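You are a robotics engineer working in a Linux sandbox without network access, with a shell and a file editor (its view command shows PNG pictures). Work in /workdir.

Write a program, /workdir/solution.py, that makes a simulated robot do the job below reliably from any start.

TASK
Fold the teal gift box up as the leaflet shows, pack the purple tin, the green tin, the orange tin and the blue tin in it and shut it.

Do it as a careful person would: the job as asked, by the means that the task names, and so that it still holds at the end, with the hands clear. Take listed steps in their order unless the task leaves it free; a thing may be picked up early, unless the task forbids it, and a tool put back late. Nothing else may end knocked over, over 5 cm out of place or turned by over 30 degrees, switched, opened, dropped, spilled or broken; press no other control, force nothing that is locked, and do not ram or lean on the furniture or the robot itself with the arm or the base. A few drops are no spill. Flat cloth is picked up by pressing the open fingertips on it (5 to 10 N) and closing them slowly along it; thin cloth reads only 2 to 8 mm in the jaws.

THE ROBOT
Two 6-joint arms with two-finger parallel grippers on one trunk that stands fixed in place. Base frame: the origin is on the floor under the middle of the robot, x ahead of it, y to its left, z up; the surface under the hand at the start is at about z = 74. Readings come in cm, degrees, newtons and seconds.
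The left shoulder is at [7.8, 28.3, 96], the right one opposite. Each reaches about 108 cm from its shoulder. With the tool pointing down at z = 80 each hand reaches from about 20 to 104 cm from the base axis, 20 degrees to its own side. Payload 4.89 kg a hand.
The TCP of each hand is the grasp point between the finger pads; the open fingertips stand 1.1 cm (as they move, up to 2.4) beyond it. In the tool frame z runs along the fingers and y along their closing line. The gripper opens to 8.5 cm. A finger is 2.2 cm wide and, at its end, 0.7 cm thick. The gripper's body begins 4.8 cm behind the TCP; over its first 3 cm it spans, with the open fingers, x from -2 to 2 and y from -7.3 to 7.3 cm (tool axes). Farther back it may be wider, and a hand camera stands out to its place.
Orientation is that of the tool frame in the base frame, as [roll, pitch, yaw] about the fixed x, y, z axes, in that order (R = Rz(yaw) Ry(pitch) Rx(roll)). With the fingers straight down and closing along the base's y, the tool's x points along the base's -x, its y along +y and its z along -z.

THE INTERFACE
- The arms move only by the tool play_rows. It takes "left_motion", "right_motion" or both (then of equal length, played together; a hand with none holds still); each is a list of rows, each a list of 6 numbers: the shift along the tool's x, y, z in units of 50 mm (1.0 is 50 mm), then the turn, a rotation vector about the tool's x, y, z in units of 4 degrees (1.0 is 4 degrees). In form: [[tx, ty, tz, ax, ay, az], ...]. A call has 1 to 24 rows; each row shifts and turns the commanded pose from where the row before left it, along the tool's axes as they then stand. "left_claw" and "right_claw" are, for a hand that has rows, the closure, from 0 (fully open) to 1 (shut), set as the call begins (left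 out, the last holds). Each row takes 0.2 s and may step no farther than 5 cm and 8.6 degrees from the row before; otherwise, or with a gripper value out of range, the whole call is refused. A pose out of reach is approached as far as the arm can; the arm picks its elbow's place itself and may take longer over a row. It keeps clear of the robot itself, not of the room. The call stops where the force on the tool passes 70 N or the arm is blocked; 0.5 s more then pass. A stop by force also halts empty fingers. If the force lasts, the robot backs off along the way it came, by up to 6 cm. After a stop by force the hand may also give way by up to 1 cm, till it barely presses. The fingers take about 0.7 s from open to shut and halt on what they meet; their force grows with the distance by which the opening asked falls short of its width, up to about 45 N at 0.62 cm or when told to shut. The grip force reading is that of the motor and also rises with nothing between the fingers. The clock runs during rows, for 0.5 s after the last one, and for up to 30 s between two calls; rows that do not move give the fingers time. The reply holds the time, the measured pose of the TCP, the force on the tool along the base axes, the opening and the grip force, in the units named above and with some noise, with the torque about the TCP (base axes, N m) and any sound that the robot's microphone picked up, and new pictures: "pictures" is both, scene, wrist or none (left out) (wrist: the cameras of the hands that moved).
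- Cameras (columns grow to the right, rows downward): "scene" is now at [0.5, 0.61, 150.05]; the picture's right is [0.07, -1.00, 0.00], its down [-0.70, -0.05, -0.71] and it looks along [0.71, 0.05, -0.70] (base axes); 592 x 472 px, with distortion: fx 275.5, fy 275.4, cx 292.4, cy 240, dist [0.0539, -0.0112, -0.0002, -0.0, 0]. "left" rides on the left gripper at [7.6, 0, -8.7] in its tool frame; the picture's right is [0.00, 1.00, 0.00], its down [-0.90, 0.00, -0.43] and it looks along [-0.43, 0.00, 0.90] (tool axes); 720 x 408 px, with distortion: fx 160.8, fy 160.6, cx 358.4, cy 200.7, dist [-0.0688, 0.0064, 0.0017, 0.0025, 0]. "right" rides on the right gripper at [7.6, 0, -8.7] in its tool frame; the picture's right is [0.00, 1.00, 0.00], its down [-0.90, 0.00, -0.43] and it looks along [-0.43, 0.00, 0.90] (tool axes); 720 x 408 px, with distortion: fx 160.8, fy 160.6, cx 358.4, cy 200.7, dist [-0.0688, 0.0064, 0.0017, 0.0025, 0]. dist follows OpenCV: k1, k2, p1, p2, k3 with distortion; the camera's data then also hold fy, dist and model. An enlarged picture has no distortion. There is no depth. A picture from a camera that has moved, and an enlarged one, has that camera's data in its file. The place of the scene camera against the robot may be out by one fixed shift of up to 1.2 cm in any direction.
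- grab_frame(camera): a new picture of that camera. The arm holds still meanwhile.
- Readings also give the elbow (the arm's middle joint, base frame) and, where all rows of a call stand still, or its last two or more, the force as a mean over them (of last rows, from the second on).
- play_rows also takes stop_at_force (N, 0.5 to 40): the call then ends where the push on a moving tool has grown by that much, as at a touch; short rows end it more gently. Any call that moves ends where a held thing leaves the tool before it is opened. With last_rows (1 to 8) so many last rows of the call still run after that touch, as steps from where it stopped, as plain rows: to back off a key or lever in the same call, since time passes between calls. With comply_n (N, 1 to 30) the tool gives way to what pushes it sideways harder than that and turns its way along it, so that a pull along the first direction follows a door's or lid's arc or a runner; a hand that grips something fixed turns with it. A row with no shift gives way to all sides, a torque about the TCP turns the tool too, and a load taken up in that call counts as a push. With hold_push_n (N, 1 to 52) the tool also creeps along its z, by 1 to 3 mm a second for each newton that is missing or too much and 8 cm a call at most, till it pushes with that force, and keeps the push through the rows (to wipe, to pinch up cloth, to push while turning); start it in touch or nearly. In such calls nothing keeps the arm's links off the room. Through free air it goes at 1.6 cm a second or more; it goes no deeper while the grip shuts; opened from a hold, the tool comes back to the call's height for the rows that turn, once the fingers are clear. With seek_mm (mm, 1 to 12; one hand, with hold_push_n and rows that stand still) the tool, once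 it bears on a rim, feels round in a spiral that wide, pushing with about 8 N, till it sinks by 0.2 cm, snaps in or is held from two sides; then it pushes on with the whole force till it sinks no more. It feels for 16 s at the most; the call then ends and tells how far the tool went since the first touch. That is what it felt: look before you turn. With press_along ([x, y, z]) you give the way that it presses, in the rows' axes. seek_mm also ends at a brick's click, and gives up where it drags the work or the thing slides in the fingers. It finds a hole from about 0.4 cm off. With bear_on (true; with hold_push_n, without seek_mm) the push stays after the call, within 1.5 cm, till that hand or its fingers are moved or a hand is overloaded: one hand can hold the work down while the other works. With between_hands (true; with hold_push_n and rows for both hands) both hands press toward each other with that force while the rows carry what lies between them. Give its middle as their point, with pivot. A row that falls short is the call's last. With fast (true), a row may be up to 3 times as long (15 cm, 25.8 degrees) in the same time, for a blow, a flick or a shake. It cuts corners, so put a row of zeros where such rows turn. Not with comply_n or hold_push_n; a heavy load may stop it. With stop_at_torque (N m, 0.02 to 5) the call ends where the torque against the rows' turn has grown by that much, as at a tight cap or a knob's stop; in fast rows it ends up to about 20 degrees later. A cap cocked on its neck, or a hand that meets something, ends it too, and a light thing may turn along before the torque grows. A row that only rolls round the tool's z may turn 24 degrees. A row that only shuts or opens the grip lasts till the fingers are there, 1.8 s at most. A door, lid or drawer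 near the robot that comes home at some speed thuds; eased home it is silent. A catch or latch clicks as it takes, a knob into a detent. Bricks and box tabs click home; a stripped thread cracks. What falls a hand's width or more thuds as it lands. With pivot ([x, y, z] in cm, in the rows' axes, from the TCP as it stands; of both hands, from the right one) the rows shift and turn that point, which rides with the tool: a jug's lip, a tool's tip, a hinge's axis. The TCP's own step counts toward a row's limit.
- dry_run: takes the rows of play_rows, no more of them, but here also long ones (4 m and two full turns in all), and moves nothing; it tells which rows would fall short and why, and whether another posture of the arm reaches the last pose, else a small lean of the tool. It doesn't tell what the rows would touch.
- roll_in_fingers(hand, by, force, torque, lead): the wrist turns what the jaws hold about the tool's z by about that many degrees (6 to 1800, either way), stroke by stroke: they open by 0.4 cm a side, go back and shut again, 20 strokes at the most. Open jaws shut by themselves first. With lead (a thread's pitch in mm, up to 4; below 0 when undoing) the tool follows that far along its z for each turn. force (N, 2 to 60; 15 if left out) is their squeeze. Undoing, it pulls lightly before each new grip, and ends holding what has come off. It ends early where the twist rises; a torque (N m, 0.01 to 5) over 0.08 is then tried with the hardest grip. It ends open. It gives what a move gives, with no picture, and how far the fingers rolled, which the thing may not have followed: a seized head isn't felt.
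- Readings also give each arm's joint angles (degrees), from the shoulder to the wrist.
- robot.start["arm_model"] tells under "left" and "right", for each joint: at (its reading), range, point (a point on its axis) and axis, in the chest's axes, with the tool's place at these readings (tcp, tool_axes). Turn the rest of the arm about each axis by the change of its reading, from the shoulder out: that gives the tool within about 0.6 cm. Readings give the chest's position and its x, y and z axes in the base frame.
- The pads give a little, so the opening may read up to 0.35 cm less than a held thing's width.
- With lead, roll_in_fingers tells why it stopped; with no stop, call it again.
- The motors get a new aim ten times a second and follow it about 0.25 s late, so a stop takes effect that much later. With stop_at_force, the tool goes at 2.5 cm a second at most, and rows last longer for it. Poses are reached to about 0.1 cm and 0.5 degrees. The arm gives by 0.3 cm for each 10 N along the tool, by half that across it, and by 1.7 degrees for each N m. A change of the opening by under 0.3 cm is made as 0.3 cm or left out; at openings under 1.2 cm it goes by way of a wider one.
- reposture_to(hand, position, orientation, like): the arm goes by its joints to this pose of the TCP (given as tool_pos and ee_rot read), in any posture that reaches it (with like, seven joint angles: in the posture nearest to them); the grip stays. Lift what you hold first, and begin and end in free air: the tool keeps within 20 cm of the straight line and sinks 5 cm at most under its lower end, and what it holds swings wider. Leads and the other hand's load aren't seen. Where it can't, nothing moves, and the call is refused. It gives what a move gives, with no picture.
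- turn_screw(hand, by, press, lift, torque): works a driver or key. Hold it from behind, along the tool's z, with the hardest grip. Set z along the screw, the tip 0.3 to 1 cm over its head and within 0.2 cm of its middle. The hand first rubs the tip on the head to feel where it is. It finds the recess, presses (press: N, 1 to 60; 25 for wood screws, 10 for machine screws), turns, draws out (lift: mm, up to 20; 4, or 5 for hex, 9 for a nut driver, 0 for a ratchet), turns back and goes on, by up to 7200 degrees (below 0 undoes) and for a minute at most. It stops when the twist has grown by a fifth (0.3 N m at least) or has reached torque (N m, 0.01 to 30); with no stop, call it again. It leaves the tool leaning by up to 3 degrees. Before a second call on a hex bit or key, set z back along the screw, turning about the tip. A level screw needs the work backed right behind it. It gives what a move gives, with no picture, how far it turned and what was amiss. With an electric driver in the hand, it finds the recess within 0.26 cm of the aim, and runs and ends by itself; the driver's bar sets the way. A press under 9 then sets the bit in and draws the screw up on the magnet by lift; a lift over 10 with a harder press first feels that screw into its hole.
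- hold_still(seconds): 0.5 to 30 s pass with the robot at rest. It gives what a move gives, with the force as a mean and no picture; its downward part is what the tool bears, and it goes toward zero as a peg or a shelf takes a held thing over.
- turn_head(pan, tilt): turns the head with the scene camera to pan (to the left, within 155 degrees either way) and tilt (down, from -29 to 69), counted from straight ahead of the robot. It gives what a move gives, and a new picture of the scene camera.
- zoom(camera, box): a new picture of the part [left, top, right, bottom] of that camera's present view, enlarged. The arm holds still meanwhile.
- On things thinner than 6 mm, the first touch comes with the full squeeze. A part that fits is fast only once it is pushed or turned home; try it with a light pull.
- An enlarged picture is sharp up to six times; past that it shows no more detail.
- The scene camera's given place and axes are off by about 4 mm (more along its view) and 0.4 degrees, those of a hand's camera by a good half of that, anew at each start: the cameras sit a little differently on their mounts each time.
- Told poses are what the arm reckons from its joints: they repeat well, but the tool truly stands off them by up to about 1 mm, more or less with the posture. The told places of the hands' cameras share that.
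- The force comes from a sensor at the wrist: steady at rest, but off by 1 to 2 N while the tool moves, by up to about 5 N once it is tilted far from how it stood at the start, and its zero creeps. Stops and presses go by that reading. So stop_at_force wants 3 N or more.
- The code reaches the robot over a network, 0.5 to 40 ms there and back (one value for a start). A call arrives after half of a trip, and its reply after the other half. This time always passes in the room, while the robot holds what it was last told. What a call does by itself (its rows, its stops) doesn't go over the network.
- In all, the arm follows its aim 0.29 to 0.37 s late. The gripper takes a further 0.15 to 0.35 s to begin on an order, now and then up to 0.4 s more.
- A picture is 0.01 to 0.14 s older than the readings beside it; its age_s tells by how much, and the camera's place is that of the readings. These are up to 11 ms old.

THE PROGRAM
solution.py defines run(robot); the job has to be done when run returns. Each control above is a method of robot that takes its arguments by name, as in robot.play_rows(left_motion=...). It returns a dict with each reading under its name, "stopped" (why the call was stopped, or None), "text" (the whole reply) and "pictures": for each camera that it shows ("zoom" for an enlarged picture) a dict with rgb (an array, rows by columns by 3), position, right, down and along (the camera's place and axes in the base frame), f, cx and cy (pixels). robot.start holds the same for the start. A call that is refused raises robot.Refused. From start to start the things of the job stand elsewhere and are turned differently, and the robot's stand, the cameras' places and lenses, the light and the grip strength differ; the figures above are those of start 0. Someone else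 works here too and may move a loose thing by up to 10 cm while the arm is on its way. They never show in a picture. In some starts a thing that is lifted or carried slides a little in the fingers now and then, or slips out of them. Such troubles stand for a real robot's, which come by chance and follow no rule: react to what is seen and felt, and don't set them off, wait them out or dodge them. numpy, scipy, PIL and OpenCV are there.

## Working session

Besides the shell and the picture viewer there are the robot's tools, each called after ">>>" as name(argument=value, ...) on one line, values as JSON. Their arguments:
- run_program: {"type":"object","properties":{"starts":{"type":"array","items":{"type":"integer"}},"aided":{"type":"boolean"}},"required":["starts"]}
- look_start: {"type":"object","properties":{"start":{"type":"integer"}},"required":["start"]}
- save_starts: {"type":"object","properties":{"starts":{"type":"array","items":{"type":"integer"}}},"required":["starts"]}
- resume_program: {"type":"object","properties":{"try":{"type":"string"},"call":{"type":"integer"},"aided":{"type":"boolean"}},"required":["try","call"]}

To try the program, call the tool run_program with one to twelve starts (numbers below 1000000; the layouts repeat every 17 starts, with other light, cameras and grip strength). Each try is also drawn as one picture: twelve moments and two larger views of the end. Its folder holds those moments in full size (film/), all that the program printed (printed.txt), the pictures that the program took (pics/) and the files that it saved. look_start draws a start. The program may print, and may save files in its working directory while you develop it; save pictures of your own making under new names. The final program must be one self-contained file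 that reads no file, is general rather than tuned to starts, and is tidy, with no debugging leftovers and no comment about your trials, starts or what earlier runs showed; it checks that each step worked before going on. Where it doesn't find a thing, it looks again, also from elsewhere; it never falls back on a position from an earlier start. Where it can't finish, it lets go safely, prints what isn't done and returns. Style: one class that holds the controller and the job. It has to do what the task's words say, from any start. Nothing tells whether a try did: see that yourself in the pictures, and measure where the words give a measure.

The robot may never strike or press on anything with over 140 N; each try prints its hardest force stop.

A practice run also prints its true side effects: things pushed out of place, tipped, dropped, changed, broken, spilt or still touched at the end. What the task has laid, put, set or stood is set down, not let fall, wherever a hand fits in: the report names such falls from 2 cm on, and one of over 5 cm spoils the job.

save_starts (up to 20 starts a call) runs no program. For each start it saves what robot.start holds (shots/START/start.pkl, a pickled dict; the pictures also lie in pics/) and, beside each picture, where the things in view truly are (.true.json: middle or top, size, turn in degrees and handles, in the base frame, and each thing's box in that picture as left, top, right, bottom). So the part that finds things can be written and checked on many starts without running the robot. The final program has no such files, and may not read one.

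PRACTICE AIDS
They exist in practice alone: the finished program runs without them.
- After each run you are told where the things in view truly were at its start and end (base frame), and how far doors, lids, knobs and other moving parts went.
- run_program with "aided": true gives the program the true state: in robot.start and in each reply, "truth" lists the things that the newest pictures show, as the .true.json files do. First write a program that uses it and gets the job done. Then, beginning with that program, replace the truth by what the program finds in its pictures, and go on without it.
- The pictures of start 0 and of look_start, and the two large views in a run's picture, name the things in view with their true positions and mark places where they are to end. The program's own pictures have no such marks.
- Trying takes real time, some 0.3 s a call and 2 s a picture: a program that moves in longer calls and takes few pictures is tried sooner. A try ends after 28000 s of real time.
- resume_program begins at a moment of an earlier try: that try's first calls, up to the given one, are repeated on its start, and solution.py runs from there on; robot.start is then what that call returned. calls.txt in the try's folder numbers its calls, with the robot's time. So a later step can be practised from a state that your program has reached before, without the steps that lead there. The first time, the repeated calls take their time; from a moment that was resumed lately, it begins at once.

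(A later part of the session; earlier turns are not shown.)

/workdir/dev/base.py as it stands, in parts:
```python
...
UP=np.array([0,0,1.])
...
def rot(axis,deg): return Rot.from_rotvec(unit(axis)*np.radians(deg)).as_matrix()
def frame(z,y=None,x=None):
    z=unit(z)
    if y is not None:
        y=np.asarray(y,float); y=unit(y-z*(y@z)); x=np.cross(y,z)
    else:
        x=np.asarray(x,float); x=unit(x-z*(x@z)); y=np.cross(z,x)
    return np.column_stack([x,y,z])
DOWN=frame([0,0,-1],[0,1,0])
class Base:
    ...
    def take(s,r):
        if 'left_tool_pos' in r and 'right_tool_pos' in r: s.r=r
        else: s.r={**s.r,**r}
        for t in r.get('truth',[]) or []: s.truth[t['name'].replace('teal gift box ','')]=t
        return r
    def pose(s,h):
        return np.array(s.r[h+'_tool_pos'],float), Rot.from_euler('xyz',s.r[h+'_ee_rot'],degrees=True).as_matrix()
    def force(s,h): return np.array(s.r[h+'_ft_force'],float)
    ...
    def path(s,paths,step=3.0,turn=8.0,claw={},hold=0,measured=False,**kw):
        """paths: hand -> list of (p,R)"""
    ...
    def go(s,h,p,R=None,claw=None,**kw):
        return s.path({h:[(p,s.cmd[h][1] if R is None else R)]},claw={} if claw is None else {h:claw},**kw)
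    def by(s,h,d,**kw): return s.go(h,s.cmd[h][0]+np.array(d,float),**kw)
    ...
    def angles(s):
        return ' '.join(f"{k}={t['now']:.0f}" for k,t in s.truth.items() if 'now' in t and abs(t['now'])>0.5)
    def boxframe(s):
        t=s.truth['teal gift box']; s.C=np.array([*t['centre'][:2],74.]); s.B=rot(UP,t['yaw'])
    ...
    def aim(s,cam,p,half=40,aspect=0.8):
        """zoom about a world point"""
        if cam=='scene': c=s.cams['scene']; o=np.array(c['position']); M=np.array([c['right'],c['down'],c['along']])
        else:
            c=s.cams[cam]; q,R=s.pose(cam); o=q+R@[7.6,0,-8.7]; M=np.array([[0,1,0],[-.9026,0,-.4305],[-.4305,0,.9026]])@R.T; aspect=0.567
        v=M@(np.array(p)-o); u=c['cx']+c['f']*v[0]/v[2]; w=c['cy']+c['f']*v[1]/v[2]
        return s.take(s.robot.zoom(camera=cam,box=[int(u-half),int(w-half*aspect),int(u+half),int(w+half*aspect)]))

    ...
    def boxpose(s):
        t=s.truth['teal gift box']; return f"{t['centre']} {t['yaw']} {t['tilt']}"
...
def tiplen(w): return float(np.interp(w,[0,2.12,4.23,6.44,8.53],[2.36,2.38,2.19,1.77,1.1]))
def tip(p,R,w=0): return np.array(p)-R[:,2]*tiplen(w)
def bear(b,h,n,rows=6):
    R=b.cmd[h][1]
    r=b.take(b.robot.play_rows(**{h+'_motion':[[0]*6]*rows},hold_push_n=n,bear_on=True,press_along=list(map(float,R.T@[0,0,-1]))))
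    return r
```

View /workdir/pics/leaflet.png

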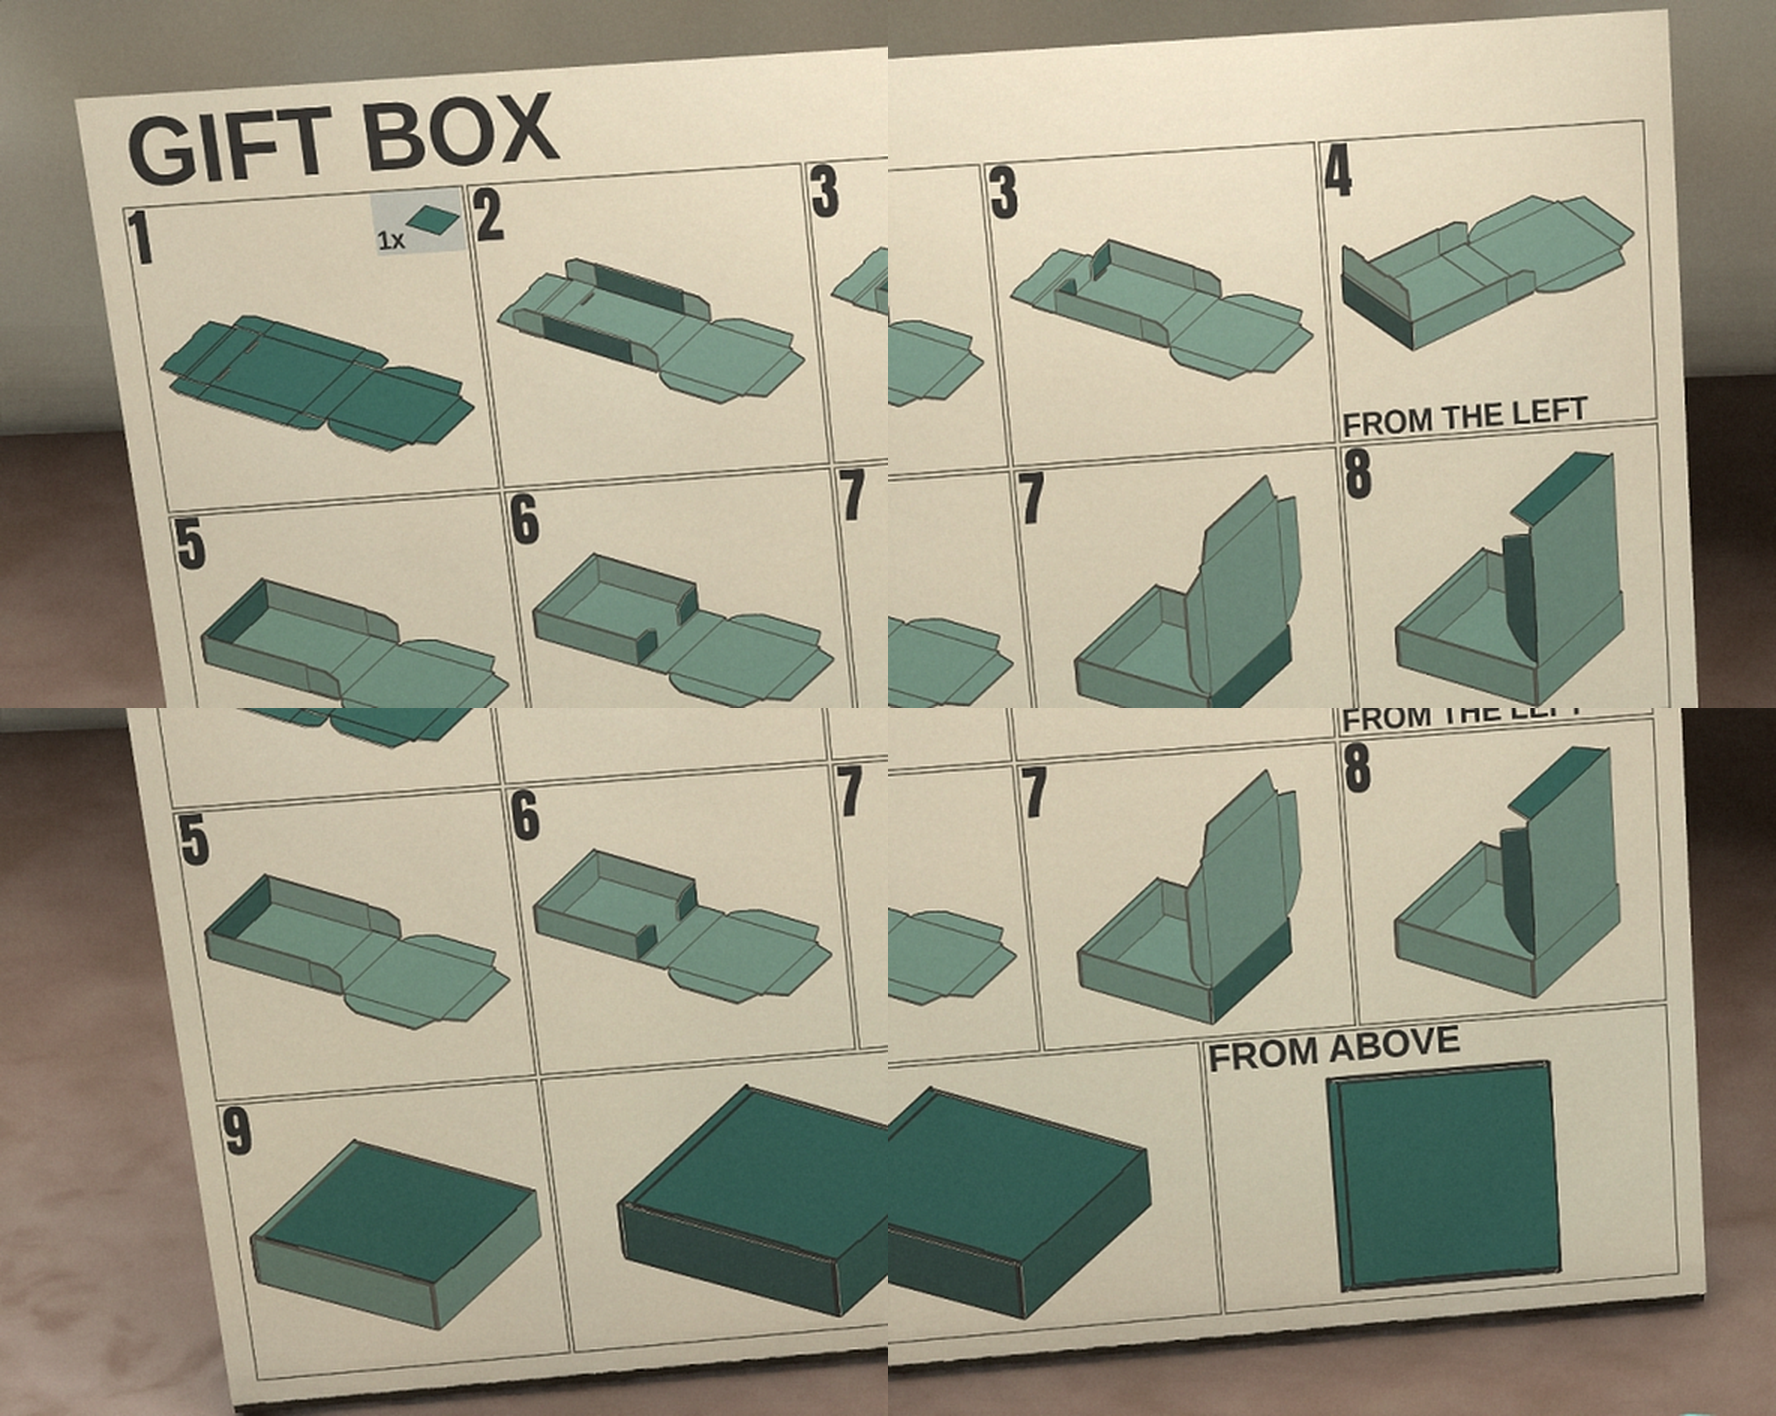

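View /workdir/pics/tops.png

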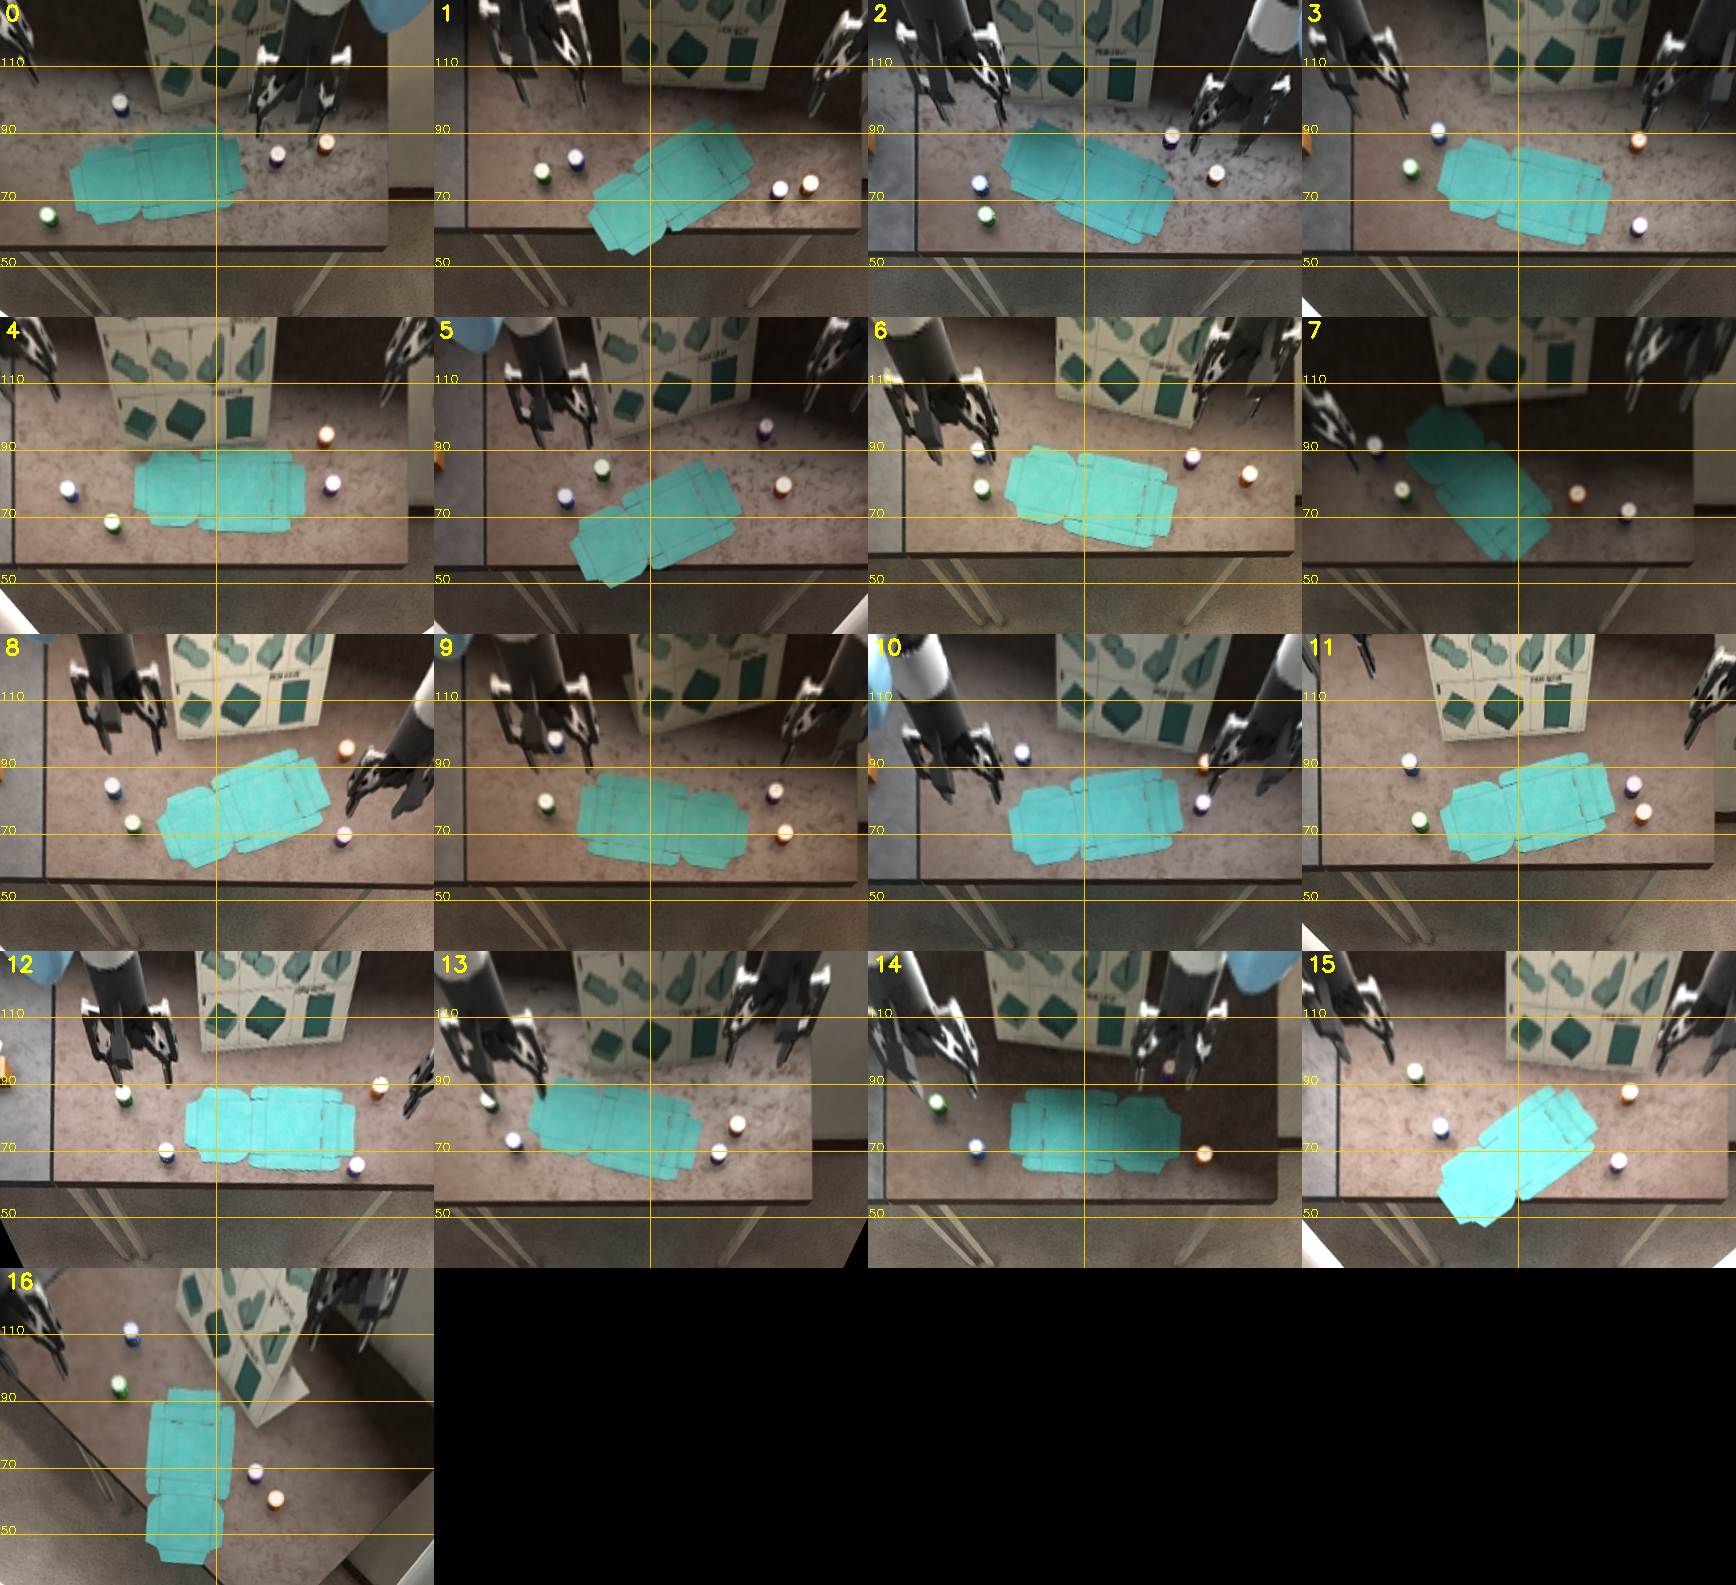

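```bash
cd /workdir && cat dev/e2.py; echo ------; cat dev/e3.py; echo ------; cat dev/e4.py; echo -----; cat dev/kin.py; cat dev/mk.sh dev/m.py; ls runs
```

```text
def run(robot):
    b=Base(robot); b.boxframe(); W,D=b.W,b.D
    RL=rot(D(1,0,0),-35)@frame([0,0,-1],x=D(0,1,0))
    b.go('left',tip(W(1,2,6),RL,6.4),RL,claw=.25)
    b.go('left',tip(W(1,2,1.5),RL,6.4)); b.by('left',[0,0,-2],step=.2,stop_at_force=4)
    bear(b,'left',35)
    L=4.35
    def trial(face,claw,lean,press,N,amax):
        b.boxframe()
        w=8.53*(1-claw)
        RR=rot(D(0,1,0),-lean)@(frame([0,0,-1],x=D(0,-1,0)) if face!='side' else frame([0,0,-1],x=D(-1,0,0)))
        def off(R,w):
            o=R[:,2]*tiplen(w)
            if face=='side': return o-R[:,0]*1.1
            sg=np.sign(R[:,1]@D(1,0,0))
            return o+sg*R[:,1]*(-w/2 if face=='in' else w/2+.7)
        def pad():
            p,R=b.pose('right'); return b.B.T@(p+off(R,b.r['right_width'])-b.C)
        b.go('right',W(-13.0,-3.5,3)-off(RR,w),RR,claw=claw,hold=2)
        b.go('right',W(-13.0,-3.5,.5)-off(RR,w),hold=2); F0=np.array(b.r['right_mean force'])
        b.by('right',[0,0,-.5-press+max(0,.7*np.sin(np.radians(lean)))],step=.3,hold=2); z0=pad()[2]; f0=b.force('right')[2]
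        b.by('right',D(.6,0,0))
        for i in range(12):
            b.by('right',D(.2,0,0),hold=2)
            F=b.force('right')-F0
            if F@D(-1,0,0)>N+.3*F[2]: break
        p0=b.cmd['right'][0].copy()+[0,0,press]
        out=f"{face} w{w:.1f} lean{lean} press{press}({f0:.0f}N z{z0:.2f}) N{N} n{i} Fz{F[2]:.0f} pad{pad()}:"
        for a in (0,5,10,15,20,25,30,35,40,45):
            if a>amax: break
            r=np.radians(a)
            b.go('right',p0+D(L*(1-np.cos(r)),0,L*np.sin(r)),hold=2,step=.5)
            q=np.radians(b.truth['left side']['now']); F=-b.B.T@(np.array(b.r['right_mean force'])-F0)
            out+=f" [{np.degrees(q):.0f} T{F[0]*np.sin(q)+F[2]*np.cos(q):.1f} N{F[0]*np.cos(q)-F[2]*np.sin(q):.0f} s{pad()[2]-L*np.sin(q):.2f}]"
            if a>5 and np.degrees(q)<a/3: break
        b.by('right',D(-2.5,0,0),hold=2); print(out,'rest',b.truth['left side']['now'])
        return b.truth['left side']['now']
    for v in (('out',1,0,.1,15,20),('out',1,-3,.1,15,20),('in',.4,4,.3,12,20),('in',.4,4,.3,16,20),('side',1,-3,.1,15,20),('in',.4,4,.3,16,45),('out',1,0,.1,20,45),('side',1,0,.1,24,45)):
        if trial(*v)>8: break
------
def run(robot):
    b=Base(robot); b.boxframe(); W,D=b.W,b.D
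    b.by('right',[0,0,5]); b.by('left',[0,0,3],measured=True)
    RL=rot(D(1,0,0),-35)@frame([0,0,-1],x=D(0,1,0))
    b.go('left',tip(W(3.5,3,1.5),RL,6.4),RL); b.by('left',[0,0,-2],step=.2,stop_at_force=4); bear(b,'left',35)
    b.boxframe()
    RR=frame([0,0,-1],x=D(-1,0,0)); L=4.35
    def at(a):
        r=np.radians(a)
        if a<=90: return tip(W(-8.1-L*np.cos(r)-.135*np.sin(r)-1.1,-3,max(.3,L*np.sin(r)-1.1)),RR)
        return tip(W(-8.1-3.3*np.cos(r)-.135*np.sin(r)-1.1,-3,.135+3.3*np.sin(r)-.135*np.cos(r)),RR)
    b.go('right',tip(W(-14.5,-3,8),RR),RR,claw=1); b.go('right',tip(W(-14.5,-3,.7),RR),hold=2); F0=np.array(b.r['right_mean force'])
    def rep(tag):
        q=np.radians(b.truth['left side']['now']); F=-b.B.T@(np.array(b.r['right_mean force'])-F0)
        print(f"{tag} a={np.degrees(q):.1f} T{F[0]*np.sin(q)+F[2]*np.cos(q):.1f} F={F}",b.truth['teal gift box']['centre'])
    for top,wait in ((124,0),(124,10),(124,10),(124,20),(124,30),(124,60),(124,120)):
        a0=b.truth['left side']['now']
        A=np.linspace(a0-5,top,8)
        b.path({'right':[(at(a),RR) for a in A]},hold=2); rep(f'to {top}')
        while wait>0: b.take(robot.hold_still(seconds=min(wait,30))); wait-=30; rep(' waited')
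        b.path({'right':[(at(a),RR) for a in np.linspace(top,max(top-75,20),8)]},hold=2); rep('    off'); print(b.r['clock'],b.angles())
    for i in range(4): b.take(robot.hold_still(seconds=30)); rep('later')
------
def run(robot):
    b=Base(robot); b.boxframe(); W,D=b.W,b.D
    R=frame([0,0,-1],x=D(-1,0,0))
    b.park('left')
    for depth in (.15,.4):
        b.boxframe();R=frame([0,0,-1],x=D(-1,0,0))
        b.go('right',tip(W(0,4,3),R,8.53),R,claw=0); b.go('right',tip(W(0,4,.27-depth),R,8.53),step=.8,hold=2); b.rep('press','right')
        b.by('right',D(3,0,0),step=.5); b.rep('drag','right')
        b.go('right',b.cmd['right'][0],rot(UP,12)@R,turn=3); b.rep('turn','right')
        b.by('right',[0,0,3])
    b.boxframe()
    RL=rot(D(1,0,0),-15)@frame([0,0,-1],x=D(-1,0,0)); RR=rot(D(1,0,0),15)@frame([0,0,-1],x=D(-1,0,0))
    def P(zz): return {'left':[(tip(W(0,22,zz),RL),RL)],'right':[(tip(W(0,-4,zz),RR),RR)]}
    b.path(P(6),claw={'left':1,'right':1}); b.path(P(1.2)); b.path(P(.45-.25),step=.5,hold=2); b.rep('two','left'); b.rep('two','right')
    pts={'left':[],'right':[]}
    C0=b.C.copy();B0=b.B.copy()
    for i in range(1,11):
        b.C=C0+np.array([-4,5,0])*i/10; b.B=rot(UP,2*i)@B0
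        for h,v in P(.2).items(): pts[h]+=v
    b.path(pts); b.rep('moved','left'); b.rep('moved','right'); print('want',b.C,np.degrees(np.arctan2(b.B[1,0],b.B[0,0])))
    b.path(P(8))
-----
class Kin:
    def __init__(s,model,chest):
        k=[0,1,3,4,5,6]
        s.at=np.array(model['at'])[k]; s.lim=np.array(model['range'])[k]
        s.pt=np.array(model['point'])[k]+chest; s.ax=np.array(model['axis'])[k]; s.ax/=np.linalg.norm(s.ax,axis=1)[:,None]
        s.tcp=np.array(model['tcp'])+chest; s.R0=Rot.from_matrix(np.array(model['tool_axes']).T).as_matrix()
    def fk(s,q):
        R=np.eye(3);t=np.zeros(3);P=[];A=[]
        for i in range(6):
            p=R@s.pt[i]+t;a=R@s.ax[i];P.append(p);A.append(a)
            M=cv2.Rodrigues(a*np.radians(q[i]-s.at[i]))[0]
            R=M@R;t=M@(t-p)+p
        return R@s.tcp+t,R@s.R0,np.array(P),np.array(A)
    def ik(s,p,R,q,it=40):
        q=np.array(q,float)
        for _ in range(it):
            p1,R1,P,A=s.fk(q)
            e=np.r_[p-p1,20*cv2.Rodrigues(R@R1.T)[0].ravel()]
            n=np.linalg.norm(e)
            if n<0.02: break
            if n>15: e*=15/n
            J=np.vstack([np.cross(A,p1-P).T,20*A.T])
            q=q+np.degrees(J.T@np.linalg.solve(J@J.T+2*np.eye(6),e))
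            q[2]=np.clip(q[2],*s.lim[2])
        return q,n
#!/bin/bash
cd /workdir/dev; cat "$@" > /workdir/solution.py; python3 -m py_compile /workdir/solution.py
#!/usr/bin/env python3
"""montage: m.py out cols scale files..."""
import sys
from PIL import Image, ImageDraw
out,cols,sc=sys.argv[1],int(sys.argv[2]),float(sys.argv[3]); fs=sys.argv[4:]
ims=[Image.open(f).convert('RGB') for f in fs]
ims=[i.resize((int(i.width*sc),int(i.height*sc)),Image.LANCZOS) for i in ims]
w=max(i.width for i in ims);h=max(i.height for i in ims)
W=Image.new('RGB',(w*cols,h*((len(ims)+cols-1)//cols)))
for k,(i,f) in enumerate(zip(ims,fs)):
    W.paste(i,((k%cols)*w,(k//cols)*h)); ImageDraw.Draw(W).text(((k%cols)*w+3,(k//cols)*h+3),f.split('/')[-1],fill=(255,255,0))
W.save(out)
002_start0
003_start11
004_start4
005_start3
006_start3
007_start3
008_start3
009_start3
010_start3
011_start3
012_start3
013_start3
014_start3
015_start3
016_start2
```

```bash
cd /workdir && cat shots/3/pics/*scene*.true.json | python3 -c "
import json,sys
d=json.load(sys.stdin)
for t in (d if isinstance(d,list) else d.get('things',d)): print(t)
" | cut -c1-420; ls shots/3/pics; ls runs/016_start2 runs/016_start2/film | head -40
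```

```text
{'name': 'teal gift box', 'centre': [71.8, -8.5, 74.1], 'size': [16.3, 17.3, 0.3], 'yaw': -13.0, 'tilt': 0, 'foot_top_z': [74.0, 74.3], 'box': [282, 217, 340, 259]}
{'name': 'purple tin', 'centre': [61.8, -35.0, 75.1], 'size': [4.6, 4.6, 2.2], 'yaw': 94.0, 'tilt': 0, 'foot_top_z': [74.0, 76.2], 'box': [390, 249, 407, 264]}
{'name': 'teal gift box inside', 'top': [71.8, -8.3, 74.3], 'size': [13.6, 13.6], 'yaw': -13.0}
{'name': 'green tin', 'centre': [78.5, 32.1, 75.1], 'size': [4.6, 4.6, 2.2], 'yaw': -63.0, 'tilt': 0, 'foot_top_z': [74.0, 76.2], 'box': [189, 216, 204, 229]}
{'name': 'orange tin', 'centre': [86.6, -34.6, 75.1], 'size': [4.6, 4.6, 2.2], 'yaw': -85.0, 'tilt': 0, 'foot_top_z': [74.0, 76.2], 'box': [373, 199, 387, 211]}
{'name': 'blue tin', 'centre': [89.0, 24.0, 75.1], 'size': [4.6, 4.6, 2.2], 'yaw': -32.0, 'tilt': 0, 'foot_top_z': [74.0, 76.2], 'box': [217, 197, 230, 209]}
{'name': 'teal gift box left lid wing', 'centre': [67.7, 14.5, 74.1], 'handles': [[66.9, 15.7, 74.1]], 'moves': 'turns', 'axis': [0.23, 0.97, 0.0], 'pivot': [69.2, 13.9, 74.1], 'now': 0.0, 'shut_open': [90.0, 0.0], 'box': [225, 240, 268, 253]}
{'name': 'teal gift box lid flap', 'centre': [79.0, 21.6, 74.1], 'handles': [[79.2, 22.6, 74.1]], 'moves': 'turns', 'axis': [0.97, -0.23, 0.0], 'pivot': [78.6, 20.0, 74.1], 'now': 0.0, 'shut_open': [90.0, 0.0], 'box': [215, 211, 238, 238]}
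{'name': 'teal gift box lid', 'centre': [76.7, 12.1, 74.1], 'moves': 'turns', 'axis': [0.97, -0.23, 0.0], 'pivot': [74.8, 4.1, 74.1], 'now': 0.0, 'shut_open': [90.0, 0.0], 'box': [223, 210, 281, 247]}
{'name': 'teal gift box left front ear', 'centre': [59.2, -16.8, 74.1], 'handles': [[59.6, -19.1, 74.1]], 'moves': 'turns', 'axis': [-0.97, 0.23, 0.0], 'pivot': [59.8, -14.2, 74.1], 'now': -0.0, 'shut_open': [90.0, 0.0], 'box': [332, 260, 351, 271]}
{'name': 'teal gift box inner wall', 'centre': [68.1, -23.8, 74.1], 'handles': [[67.8, -25.1, 74.1]], 'moves': 'turns', 'axis': [-0.97, 0.23, 0.0], 'pivot': [68.6, -21.8, 74.1], 'now': 0.0, 'shut_open': [90.0, 0.0], 'box': [350, 227, 367, 263]}
{'name': 'teal gift box wall top', 'centre': [68.7, -21.4, 74.1], 'moves': 'turns', 'axis': [-0.97, 0.23, 0.0], 'pivot': [68.8, -21.1, 74.1], 'now': -0.0, 'shut_open': [90.0, 0.0], 'box': [349, 227, 354, 261]}
{'name': 'teal gift box front wall', 'centre': [69.3, -19.0, 74.1], 'moves': 'turns', 'axis': [-0.97, 0.23, 0.0], 'pivot': [69.8, -16.9, 74.1], 'now': -0.0, 'shut_open': [90.0, 0.0], 'box': [335, 224, 353, 262]}
{'name': 'teal gift box left back ear', 'centre': [64.3, 4.4, 74.1], 'handles': [[65.6, 5.9, 74.1]], 'moves': 'turns', 'axis': [0.97, -0.23, 0.0], 'pivot': [63.6, 2.0, 74.1], 'now': 0.0, 'shut_open': [90.0, 0.0], 'box': [266, 249, 283, 260]}
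{'name': 'teal gift box right lid wing', 'centre': [85.9, 10.2, 74.1], 'handles': [[87.1, 10.8, 74.1]], 'moves': 'turns', 'axis': [-0.23, -0.97, 0.0], 'pivot': [84.2, 10.3, 74.1], 'now': 0.0, 'shut_open': [90.0, 0.0], 'box': [241, 204, 280, 216]}
{'name': 'teal gift box back wall', 'centre': [74.3, 2.0, 74.1], 'moves': 'turns', 'axis': [0.97, -0.23, 0.0], 'pivot': [73.8, -0.1, 74.1], 'now': -0.0, 'shut_open': [90.0, 0.0], 'box': [269, 216, 292, 250]}
000_left.json
000_left.png
000_left.true.json
000_right.json
000_right.png
000_right.true.json
000_scene.json
000_scene.png
000_scene.true.json
runs/016_start2:
calls.txt
film
film.png
pics
printed.txt
solution.py

runs/016_start2/film:
00_0s.png
01_5s.png
02_5s.png
03_10s.png
04_10s.png
05_16s.png
06_16s.png
07_23s.png
08_23s.png
09_28s.png
10_28s.png
11_29s.png
```

```bash
cd /workdir && cat > dev/f1.py <<'EOF'
def sind(a): return np.sin(np.radians(a))
def cosd(a): return np.cos(np.radians(a))
class Fold(Base):
    F,K='right','left'
    def mean(s,h): return np.array(s.r.get(h+'_mean force',s.force(h)),float)
    def A(s,k): return s.truth[k]['now']
    def show(s,p=None,half=45):
        s.aim('scene',s.W(0,0,2) if p is None else p,half)
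    def hold(s,h,x,y,lean,w=6.4,n=35,z=.27):
        D,W=s.D,s.W; sg=np.sign(lean)
        R=rot(D(1,0,0),-lean)@frame([0,0,-1],x=D(0,sg,0))
        s.go(h,tip(W(x,y,8),R,w),R,claw=1-w/8.53,step=4.5)
        s.go(h,tip(W(x,y,z+1.1*sind(abs(lean))+.1),R,w)); bear(s,h,n)
    def edge(s,h,H,u,L,R,off,w,N,press):
        """finger on the table outside the edge, slide in until N; returns commanded offset from nominal"""
        E=H+u*L; E[2]=74
        s.go(h,E+u*1.0+UP*7-off,R,claw=1-w/8.53,step=4.5)
        s.go(h,E+u*1.0+UP*.6-off,hold=2); F0=s.mean(h)
        s.path({h:[(E+u*1.0-UP*press-off,R),(E+u*.2-UP*press-off,R)]},step=.4,hold=2)
        for i in range(14):
            F=s.mean(h)-F0
            if F@u>N+.3*F[2]: break
            s.by(h,-u*.2,hold=2)
        q=s.pose(h)[0]+off-E; c=s.cmd[h][0]+off-E
        print(f"  edge n{i} N={F@u:.1f} Fz={F[2]:.1f} meas {q@u:.2f} z{q[2]:.2f} cmd {c@u:.2f}")
        return q@u,c@u,F0
    def flap(s,h,H,u,L,cam,top,wait,name,N=15,w=5.1):
        R=rot(np.cross(UP,u),4)@frame([0,0,-1],x=cam)
        if R[:,2]@u>0: R=rot(np.cross(UP,u),-4)@frame([0,0,-1],x=cam)
        off=R[:,2]*tiplen(w)+np.sign(R[:,1]@u)*R[:,1]*w/2
        m,c,F0=s.edge(h,H,u,L,R,off,w,N,.3)
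        H=H+u*m; pre=c-m; r=L-1.05
        def at(a):
            if a<=90:
                k=np.interp(a,[30,60],[1,0])
                return H+u*(L*cosd(a)+.135*sind(a)+pre*k)+UP*(min(L*sind(a)-.135,r))-off
            return H+u*(r*cosd(a)+.135*sind(a))+UP*(r*sind(a)-.135*cosd(a))-off
        s.path({h:[(at(a),R) for a in list(range(0,60,5))+list(range(60,91,10))]},hold=2); print('  90:',s.A(name),s.mean(h)-F0)
        s.path({h:[(at(a),R) for a in np.linspace(90,top,7)]},hold=2); print('  top:',s.A(name),s.mean(h)-F0)
        if wait: s.take(s.robot.hold_still(seconds=wait))
        s.path({h:[(at(a),R) for a in np.linspace(top,60,6)]+[(at(60)+u*.5+UP*4,R)]}); print('  rest:',s.A(name),s.angles(),s.boxpose(),s.r['clock'])
    def side(s,sx,top=133,wait=8):
        s.boxframe()
        s.flap(s.F,s.W(sx*8.1,-3.5,.135),s.D(sx,0,0),4.35,s.D(0,-1,0),top,wait,('left' if sx<0 else 'right')+' side')
    def ear(s,h,sx,sy,top=150,wait=3):
        s.boxframe(); D,W=s.D,s.W
        sn='left' if sx<0 else 'right'; name=sn+(' front ear' if sy<0 else ' back ear')
        a=s.A(sn+' side'); z=2.3
        R=frame([0,0,-1],x=D(0,sy,0))
        H=W(sx*(8.1+3.0/np.tan(np.radians(a))),sy*8.4,z)
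        def at(e,gap=0):
            d=D(-sx*sind(e),sy*cosd(e),0); n=D(sx*cosd(e),sy*sind(e),0)
            hw=1.1*abs(n@R[:,0])+1.3*abs(n@R[:,1])
            return tip(H+d*3.4+n*(hw+.135+gap),R)
        s.go(h,at(0,1.3)+UP*5,R,claw=1,step=4.5)
        s.go(h,at(0,1.3),hold=2); F0=s.mean(h)
        s.path({h:[(at(e),R) for e in np.linspace(0,top,13)]},hold=2); print('  ear top:',s.A(name),s.B.T@(s.mean(h)-F0),s.A(sn+' side'))
        if wait: s.take(s.robot.hold_still(seconds=wait))
        s.path({h:[(at(e),R) for e in np.linspace(top,65,6)]+[(at(65)+UP*5,R)]}); print('  rest:',s.angles(),s.boxpose(),s.r['clock'])
EOF
cat > dev/r.py <<'EOF'
def run(robot):
    b=Fold(robot); b.boxframe()
    b.hold('left',0,2.5,35,w=4.5)
    b.side(-1); b.show(); b.side(1); b.show()
    b.ear('right',1,-1); b.ear('right',-1,-1); b.show()
EOF
dev/mk.sh base.py f1.py r.py
```

```text
(no output)
```

>>> run_program(starts=[3], aided=true)

```text
start 3: the program ran to its end; ended at 96 s after 44 calls; force stops 0; side effects: wj box is still touched; picture: runs/017_start3/film.png
truly, at the start (base frame, cm): teal gift box middle [71.8, -8.5, 74.1], turned -13.0 degrees; purple tin middle [61.8, -35.0, 75.1], turned 94.0 degrees; teal gift box inside top [71.8, -8.3, 74.3], turned -13.0 degrees; green tin middle [78.5, 32.1, 75.1], turned -63.0 degrees; orange tin middle [86.6, -34.6, 75.1], turned -85.0 degrees; blue tin middle [89.0, 24.0, 75.1], turned -32.0 degrees; teal gift box left lid wing middle [67.7, 14.5, 74.1], turned to 0.0 degrees (shut 90.0, open 0.0); teal gift box lid flap middle [79.0, 21.6, 74.1], turned to 0.0 degrees (shut 90.0, open 0.0); teal gift box lid middle [76.7, 12.1, 74.1], turned to 0.0 degrees (shut 90.0, open 0.0); teal gift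 box left front ear middle [59.2, -16.8, 74.1], turned to -0.0 degrees (shut 90.0, open 0.0); teal gift box inner wall middle [68.1, -23.8, 74.1], turned to 0.0 degrees (shut 90.0, open 0.0); teal gift box wall top middle [68.7, -21.4, 74.1], turned to -0.0 degrees (shut 90.0, open 0.0); teal gift box front wall middle [69.3, -19.0, 74.1], turned to -0.0 degrees (shut 90.0, open 0.0); teal gift box left back ear middle [64.3, 4.4, 74.1], turned to 0.0 degrees (shut 90.0, open 0.0); teal gift box right lid wing middle [85.9, 10.2, 74.1], turned to 0.0 degrees (shut 90.0, open 0.0); teal gift box back wall middle [74.3, 2.0, 74.1], turned to -0.0 degrees (shut 90.0, open 0.0)
truly, at the end (base frame, cm): teal gift box middle [72.5, -8.5, 74.1], turned -12.0 degrees; purple tin middle [61.8, -35.0, 75.1], turned 94.0 degrees; teal gift box inside top [72.5, -8.3, 74.3], turned -12.0 degrees; green tin middle [78.5, 32.1, 75.1], turned -63.0 degrees; orange tin middle [86.6, -34.6, 75.1], turned -85.0 degrees; blue tin middle [89.0, 24.0, 75.1], turned -32.0 degrees; teal gift box back wall middle [74.8, 2.1, 74.1], turned to 0.3 degrees (shut 90.0, open 0.0); teal gift box left side middle [62.4, -6.3, 74.2], turned to 0.9 degrees (shut 90.0, open 0.0); teal gift box right side middle [82.5, -10.7, 74.6], turned to 12.9 degrees (shut 90.0, open 0.0); teal gift box left back ear middle [64.7, 4.2, 74.2], turned to 0.2 degrees (shut 90.0, open 0.0); teal gift box right back ear middle [84.8, -0.2, 74.6], turned to 0.2 degrees (shut 90.0, open 0.0); teal gift box front wall middle [70.1, -19.1, 74.2], turned to 0.3 degrees (shut 90.0, open 0.0); teal gift box wall top middle [69.6, -21.5, 74.2], turned to -0.0 degrees (shut 90.0, open 0.0); teal gift box lid middle [77.0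, 12.1, 74.2], turned to -0.2 degrees (shut 90.0, open 0.0); teal gift box left front ear middle [60.0, -17.0, 74.2], turned to -0.0 degrees (shut 90.0, open 0.0); teal gift box right front ear middle [80.1, -21.5, 74.6], turned to -0.0 degrees (shut 90.0, open 0.0)
truly, parts that move: teal gift box left lid wing turns from 90 (shut) to 0 (open) degrees: 0 at the start, 0 to 0 on the way, 0 at the end; teal gift box lid flap turns from 90 (shut) to 0 (open) degrees: 0 at the start, 0 to 0 on the way, 0 at the end; teal gift box lid turns from 90 (shut) to 0 (open) degrees: 0 at the start, -0.2 to 0 on the way, -0.2 at the end; teal gift box left front ear turns from 90 (shut) to 0 (open) degrees: -0 at the start, -0 to -0 on the way, -0 at the end; teal gift box inner wall turns from 90 (shut) to 0 (open) degrees: 0 at the start, 0 to 0 on the way, -0 at the end; teal gift box wall top turns from 90 (shut) to 0 (open) degrees: -0 at the start, -0 to -0 on the way, -0 at the end; teal gift box front wall turns from 90 (shut) to 0 (open) degrees: -0 at the start, -0 to 0.4 on the way, 0.3 at the end; teal gift box left back ear turns from 90 (shut) to 0 (open) degrees: 0 at the start, 0 to 0.2 on the way, 0.2 at the end
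  edge n7 N=17.7 Fz=7.6 meas -0.63 z-0.09 cmd -1.20
  stopped: stopped in row 4 (right hand): the held thing left the tool; the commanded pose is now the measured one
  90: 6.0 [-2.78  0.33 -1.14]
  top: 0.6 [-0.18  0.25 -0.30]
  rest: 0.6 left side=1 [72.7, -8.5, 74.1] -12.0 0 39.1
  edge n7 N=17.3 Fz=0.0 meas -0.54 z0.12 cmd -1.20
  90: 12.9 [-0.01 -0.29  0.21]
  top: 12.9 [-0.35 -0.35  0.43]
  rest: 12.9 right side=13 left side=1 [72.4, -8.5, 74.1] -12.0 0 71.6
  ear top: -0.0 [ 0.14 -0.66  0.30] 12.9
  rest: right side=13 left side=1 [72.4, -8.5, 74.1] -12.0 0 83.9
  short: ["right hand out of reach, approached as far as the arm can: row 21 (row 21: the arm would meet the robot's body; short by 2.1 cm and 0.0 degrees)"]
  short: ["right hand out of reach, approached as far as the arm can: row 1 (row 1: the arm would meet the robot's body; short by 3.0 cm and 0.0 degrees)"]
  short: ["right hand out of reach, approached as far as the arm can: row 1 (row 1: the arm would meet the robot's body; short by 3.0 cm and 0.0 degrees)"]
  ear top: -0.0 [ 0.39  0.59 -0.20] 0.8
  short: ["right hand out of reach, approached as far as the arm can: row 1 (row 1: the arm would meet the robot's body; short by 2.9 cm and 0.0 degrees)"]
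  rest: right side=13 left side=1 [72.5, -8.5, 74.1] -12.0 0 95.8
```

View /workdir/runs/017_start3/film.png

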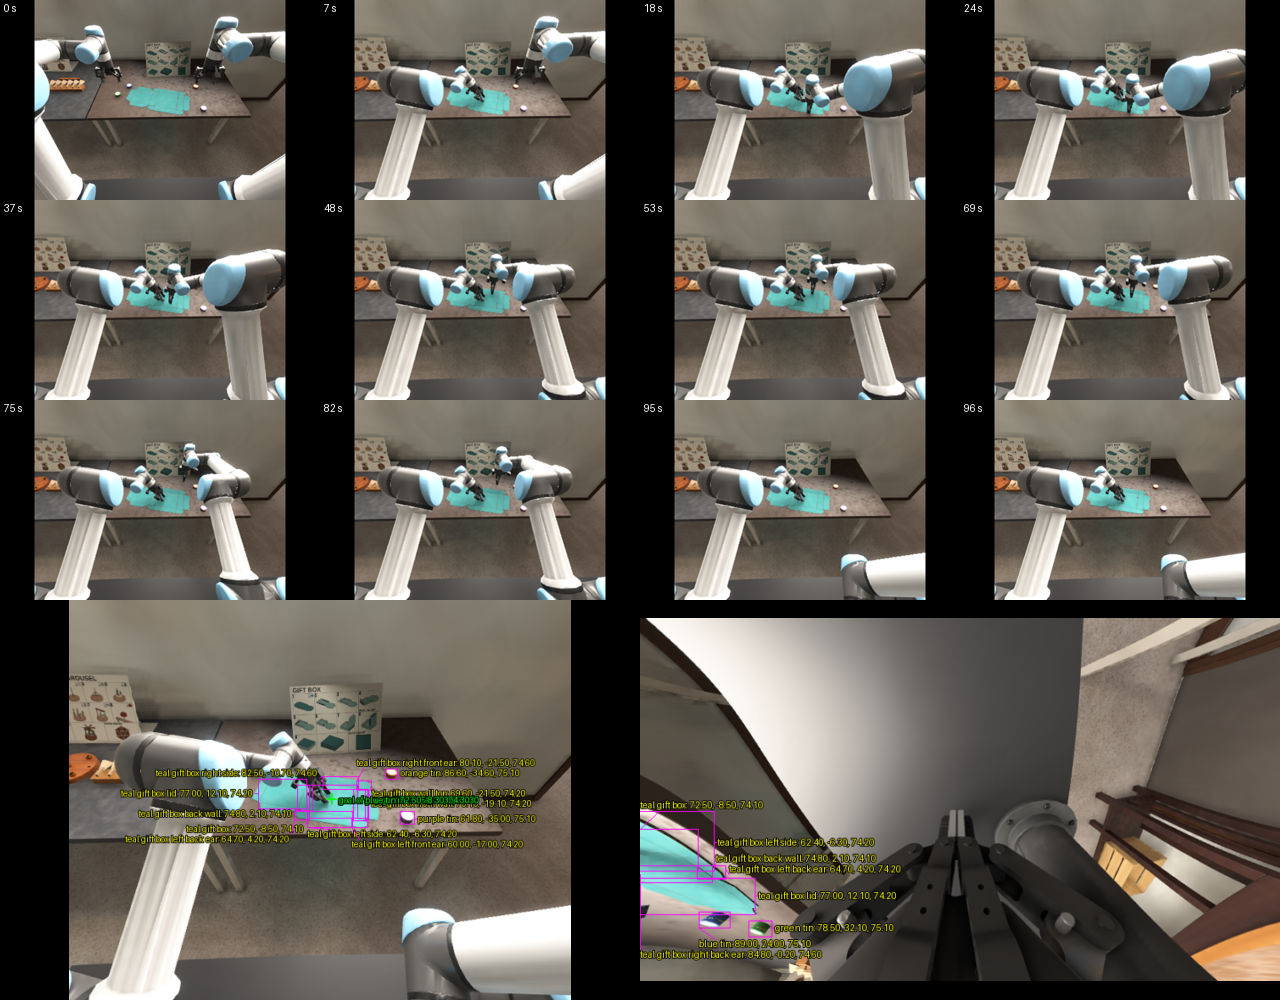

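```bash
cd /workdir && cut -c1-200 runs/017_start3/calls.txt | head -50
```

```text
1 3.6 s play_rows
2 4.9 s play_rows
3 6.7 s play_rows
4 10.9 s play_rows
5 12.6 s play_rows
6 14.7 s play_rows
7 15.9 s play_rows
8 17.2 s play_rows
9 18.4 s play_rows
10 19.7 s play_rows
11 20.9 s play_rows
12 22.2 s play_rows
13 24.1 s play_rows
14 25.7 s play_rows
15 28.3 s play_rows
16 36.8 s hold_still
17 39.1 s play_rows
18 39.1 s zoom
19 40.8 s play_rows
20 42.4 s play_rows
21 45.4 s play_rows
22 46.6 s play_rows
23 47.9 s play_rows
24 49.1 s play_rows
25 50.4 s play_rows
26 51.6 s play_rows
27 52.9 s play_rows
28 54.1 s play_rows
29 58.4 s play_rows
30 60.9 s play_rows
31 69.3 s hold_still
32 71.6 s play_rows
33 71.6 s zoom
34 73.1 s play_rows
35 74.5 s play_rows
36 78.2 s play_rows
37 81.7 s hold_still
38 83.9 s play_rows
39 89.7 s play_rows
40 90.5 s play_rows
41 91.4 s play_rows
42 94.9 s hold_still
43 95.8 s play_rows
44 95.8 s zoom
```

```bash
cd /workdir && cat > dev/r.py <<'EOF'
def crack(s,h,H,u,L,cam,name,face,N,Fz,lean,rows,amax=40):
    w=5.1 if face=='in' else 0
    R=frame([0,0,-1],x=cam)
    R=rot(np.cross(UP,u),lean)@R
    if R[:,2]@u*lean<0: R=rot(np.cross(UP,u),-2*lean)@R
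    sg=np.sign(R[:,1]@u)
    off=R[:,2]*tiplen(w)+(sg*R[:,1]*w/2 if face=='in' else -sg*R[:,1]*.7)
    E=H+u*L; E[2]=74
    s.go(h,E+u*1.0+UP*5-off,R,claw=1-w/8.53,step=4.5)
    s.go(h,E+u*1.0+UP*.6-off,hold=2); F0=s.mean(h)
    s.path({h:[(E+u*1.0-UP*Fz/21-off,R),(E-u*.3-UP*Fz/21-off,R)]},step=.6,hold=2)
    log=''
    for i in range(6):
        F=s.mean(h)-F0; q=s.pose(h)[0]+off-E
        log+=f" (N{F@u:.0f} Z{F[2]:.0f} u{q@u:.2f} z{q[2]:.2f})"
        if F@u>N-1.5 and F[2]>Fz*.5: break
        s.by(h,-u*np.clip((N-F@u)/20,-.3,.6)-UP*np.clip((Fz-F[2])/21,-.3,.4),hold=2)
    p0=s.cmd[h][0].copy(); p0[2]=s.pose(h)[0][2]
    s.path({h:[(p0+UP*L*sind(a)-u*L*(1-cosd(a)),R) for a in np.linspace(0,amax,rows)]},hold=2)
    F=s.mean(h)-F0; a=s.A(name)
    s.by(h,u*3+UP*1,hold=1); s.by(h,UP*3)
    print(name,face,N,Fz,lean,rows,log,f"-> a={a} N{F@u:.1f} Z{F[2]:.1f} rest {s.A(name)}",s.boxpose(),'K',s.force('left' if h=='right' else 'right'))
def run(robot):
    b=Fold(robot); b.boxframe(); W,D=b.W,b.D
    b.hold('left',0,2.5,35,w=4.5)
    crack(b,'right',W(-8.1,-2,.135),D(-1,0,0),4.35,D(0,-1,0),'left side','out',17,5,0,5); b.boxframe()
    crack(b,'right',W(8.1,-2,.135),D(1,0,0),4.35,D(0,-1,0),'right side','in',17,8,7,5); b.boxframe()
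    b.by('left',UP*8,measured=True); b.go('left',tip(W(0,24,12),DOWN),DOWN)
    b.hold('right',0,17.5,-30,w=4.5)
    crack(b,'left',W(-7.75,22.5,.135),D(-1,0,0),3.5,D(0,1,0),'left lid wing','in',17,8,7,5); b.boxframe()
    crack(b,'left',W(7.75,22.5,.135),D(1,0,0),3.5,D(0,1,0),'right lid wing','out',20,8,0,5); b.boxframe()
    crack(b,'left',W(0,29.25,.135),D(0,1,0),3.35,D(-1,0,0),'lid flap','out',20,14,0,5); b.boxframe()
EOF
dev/mk.sh base.py f1.py r.py
```

```text
(no output)
```

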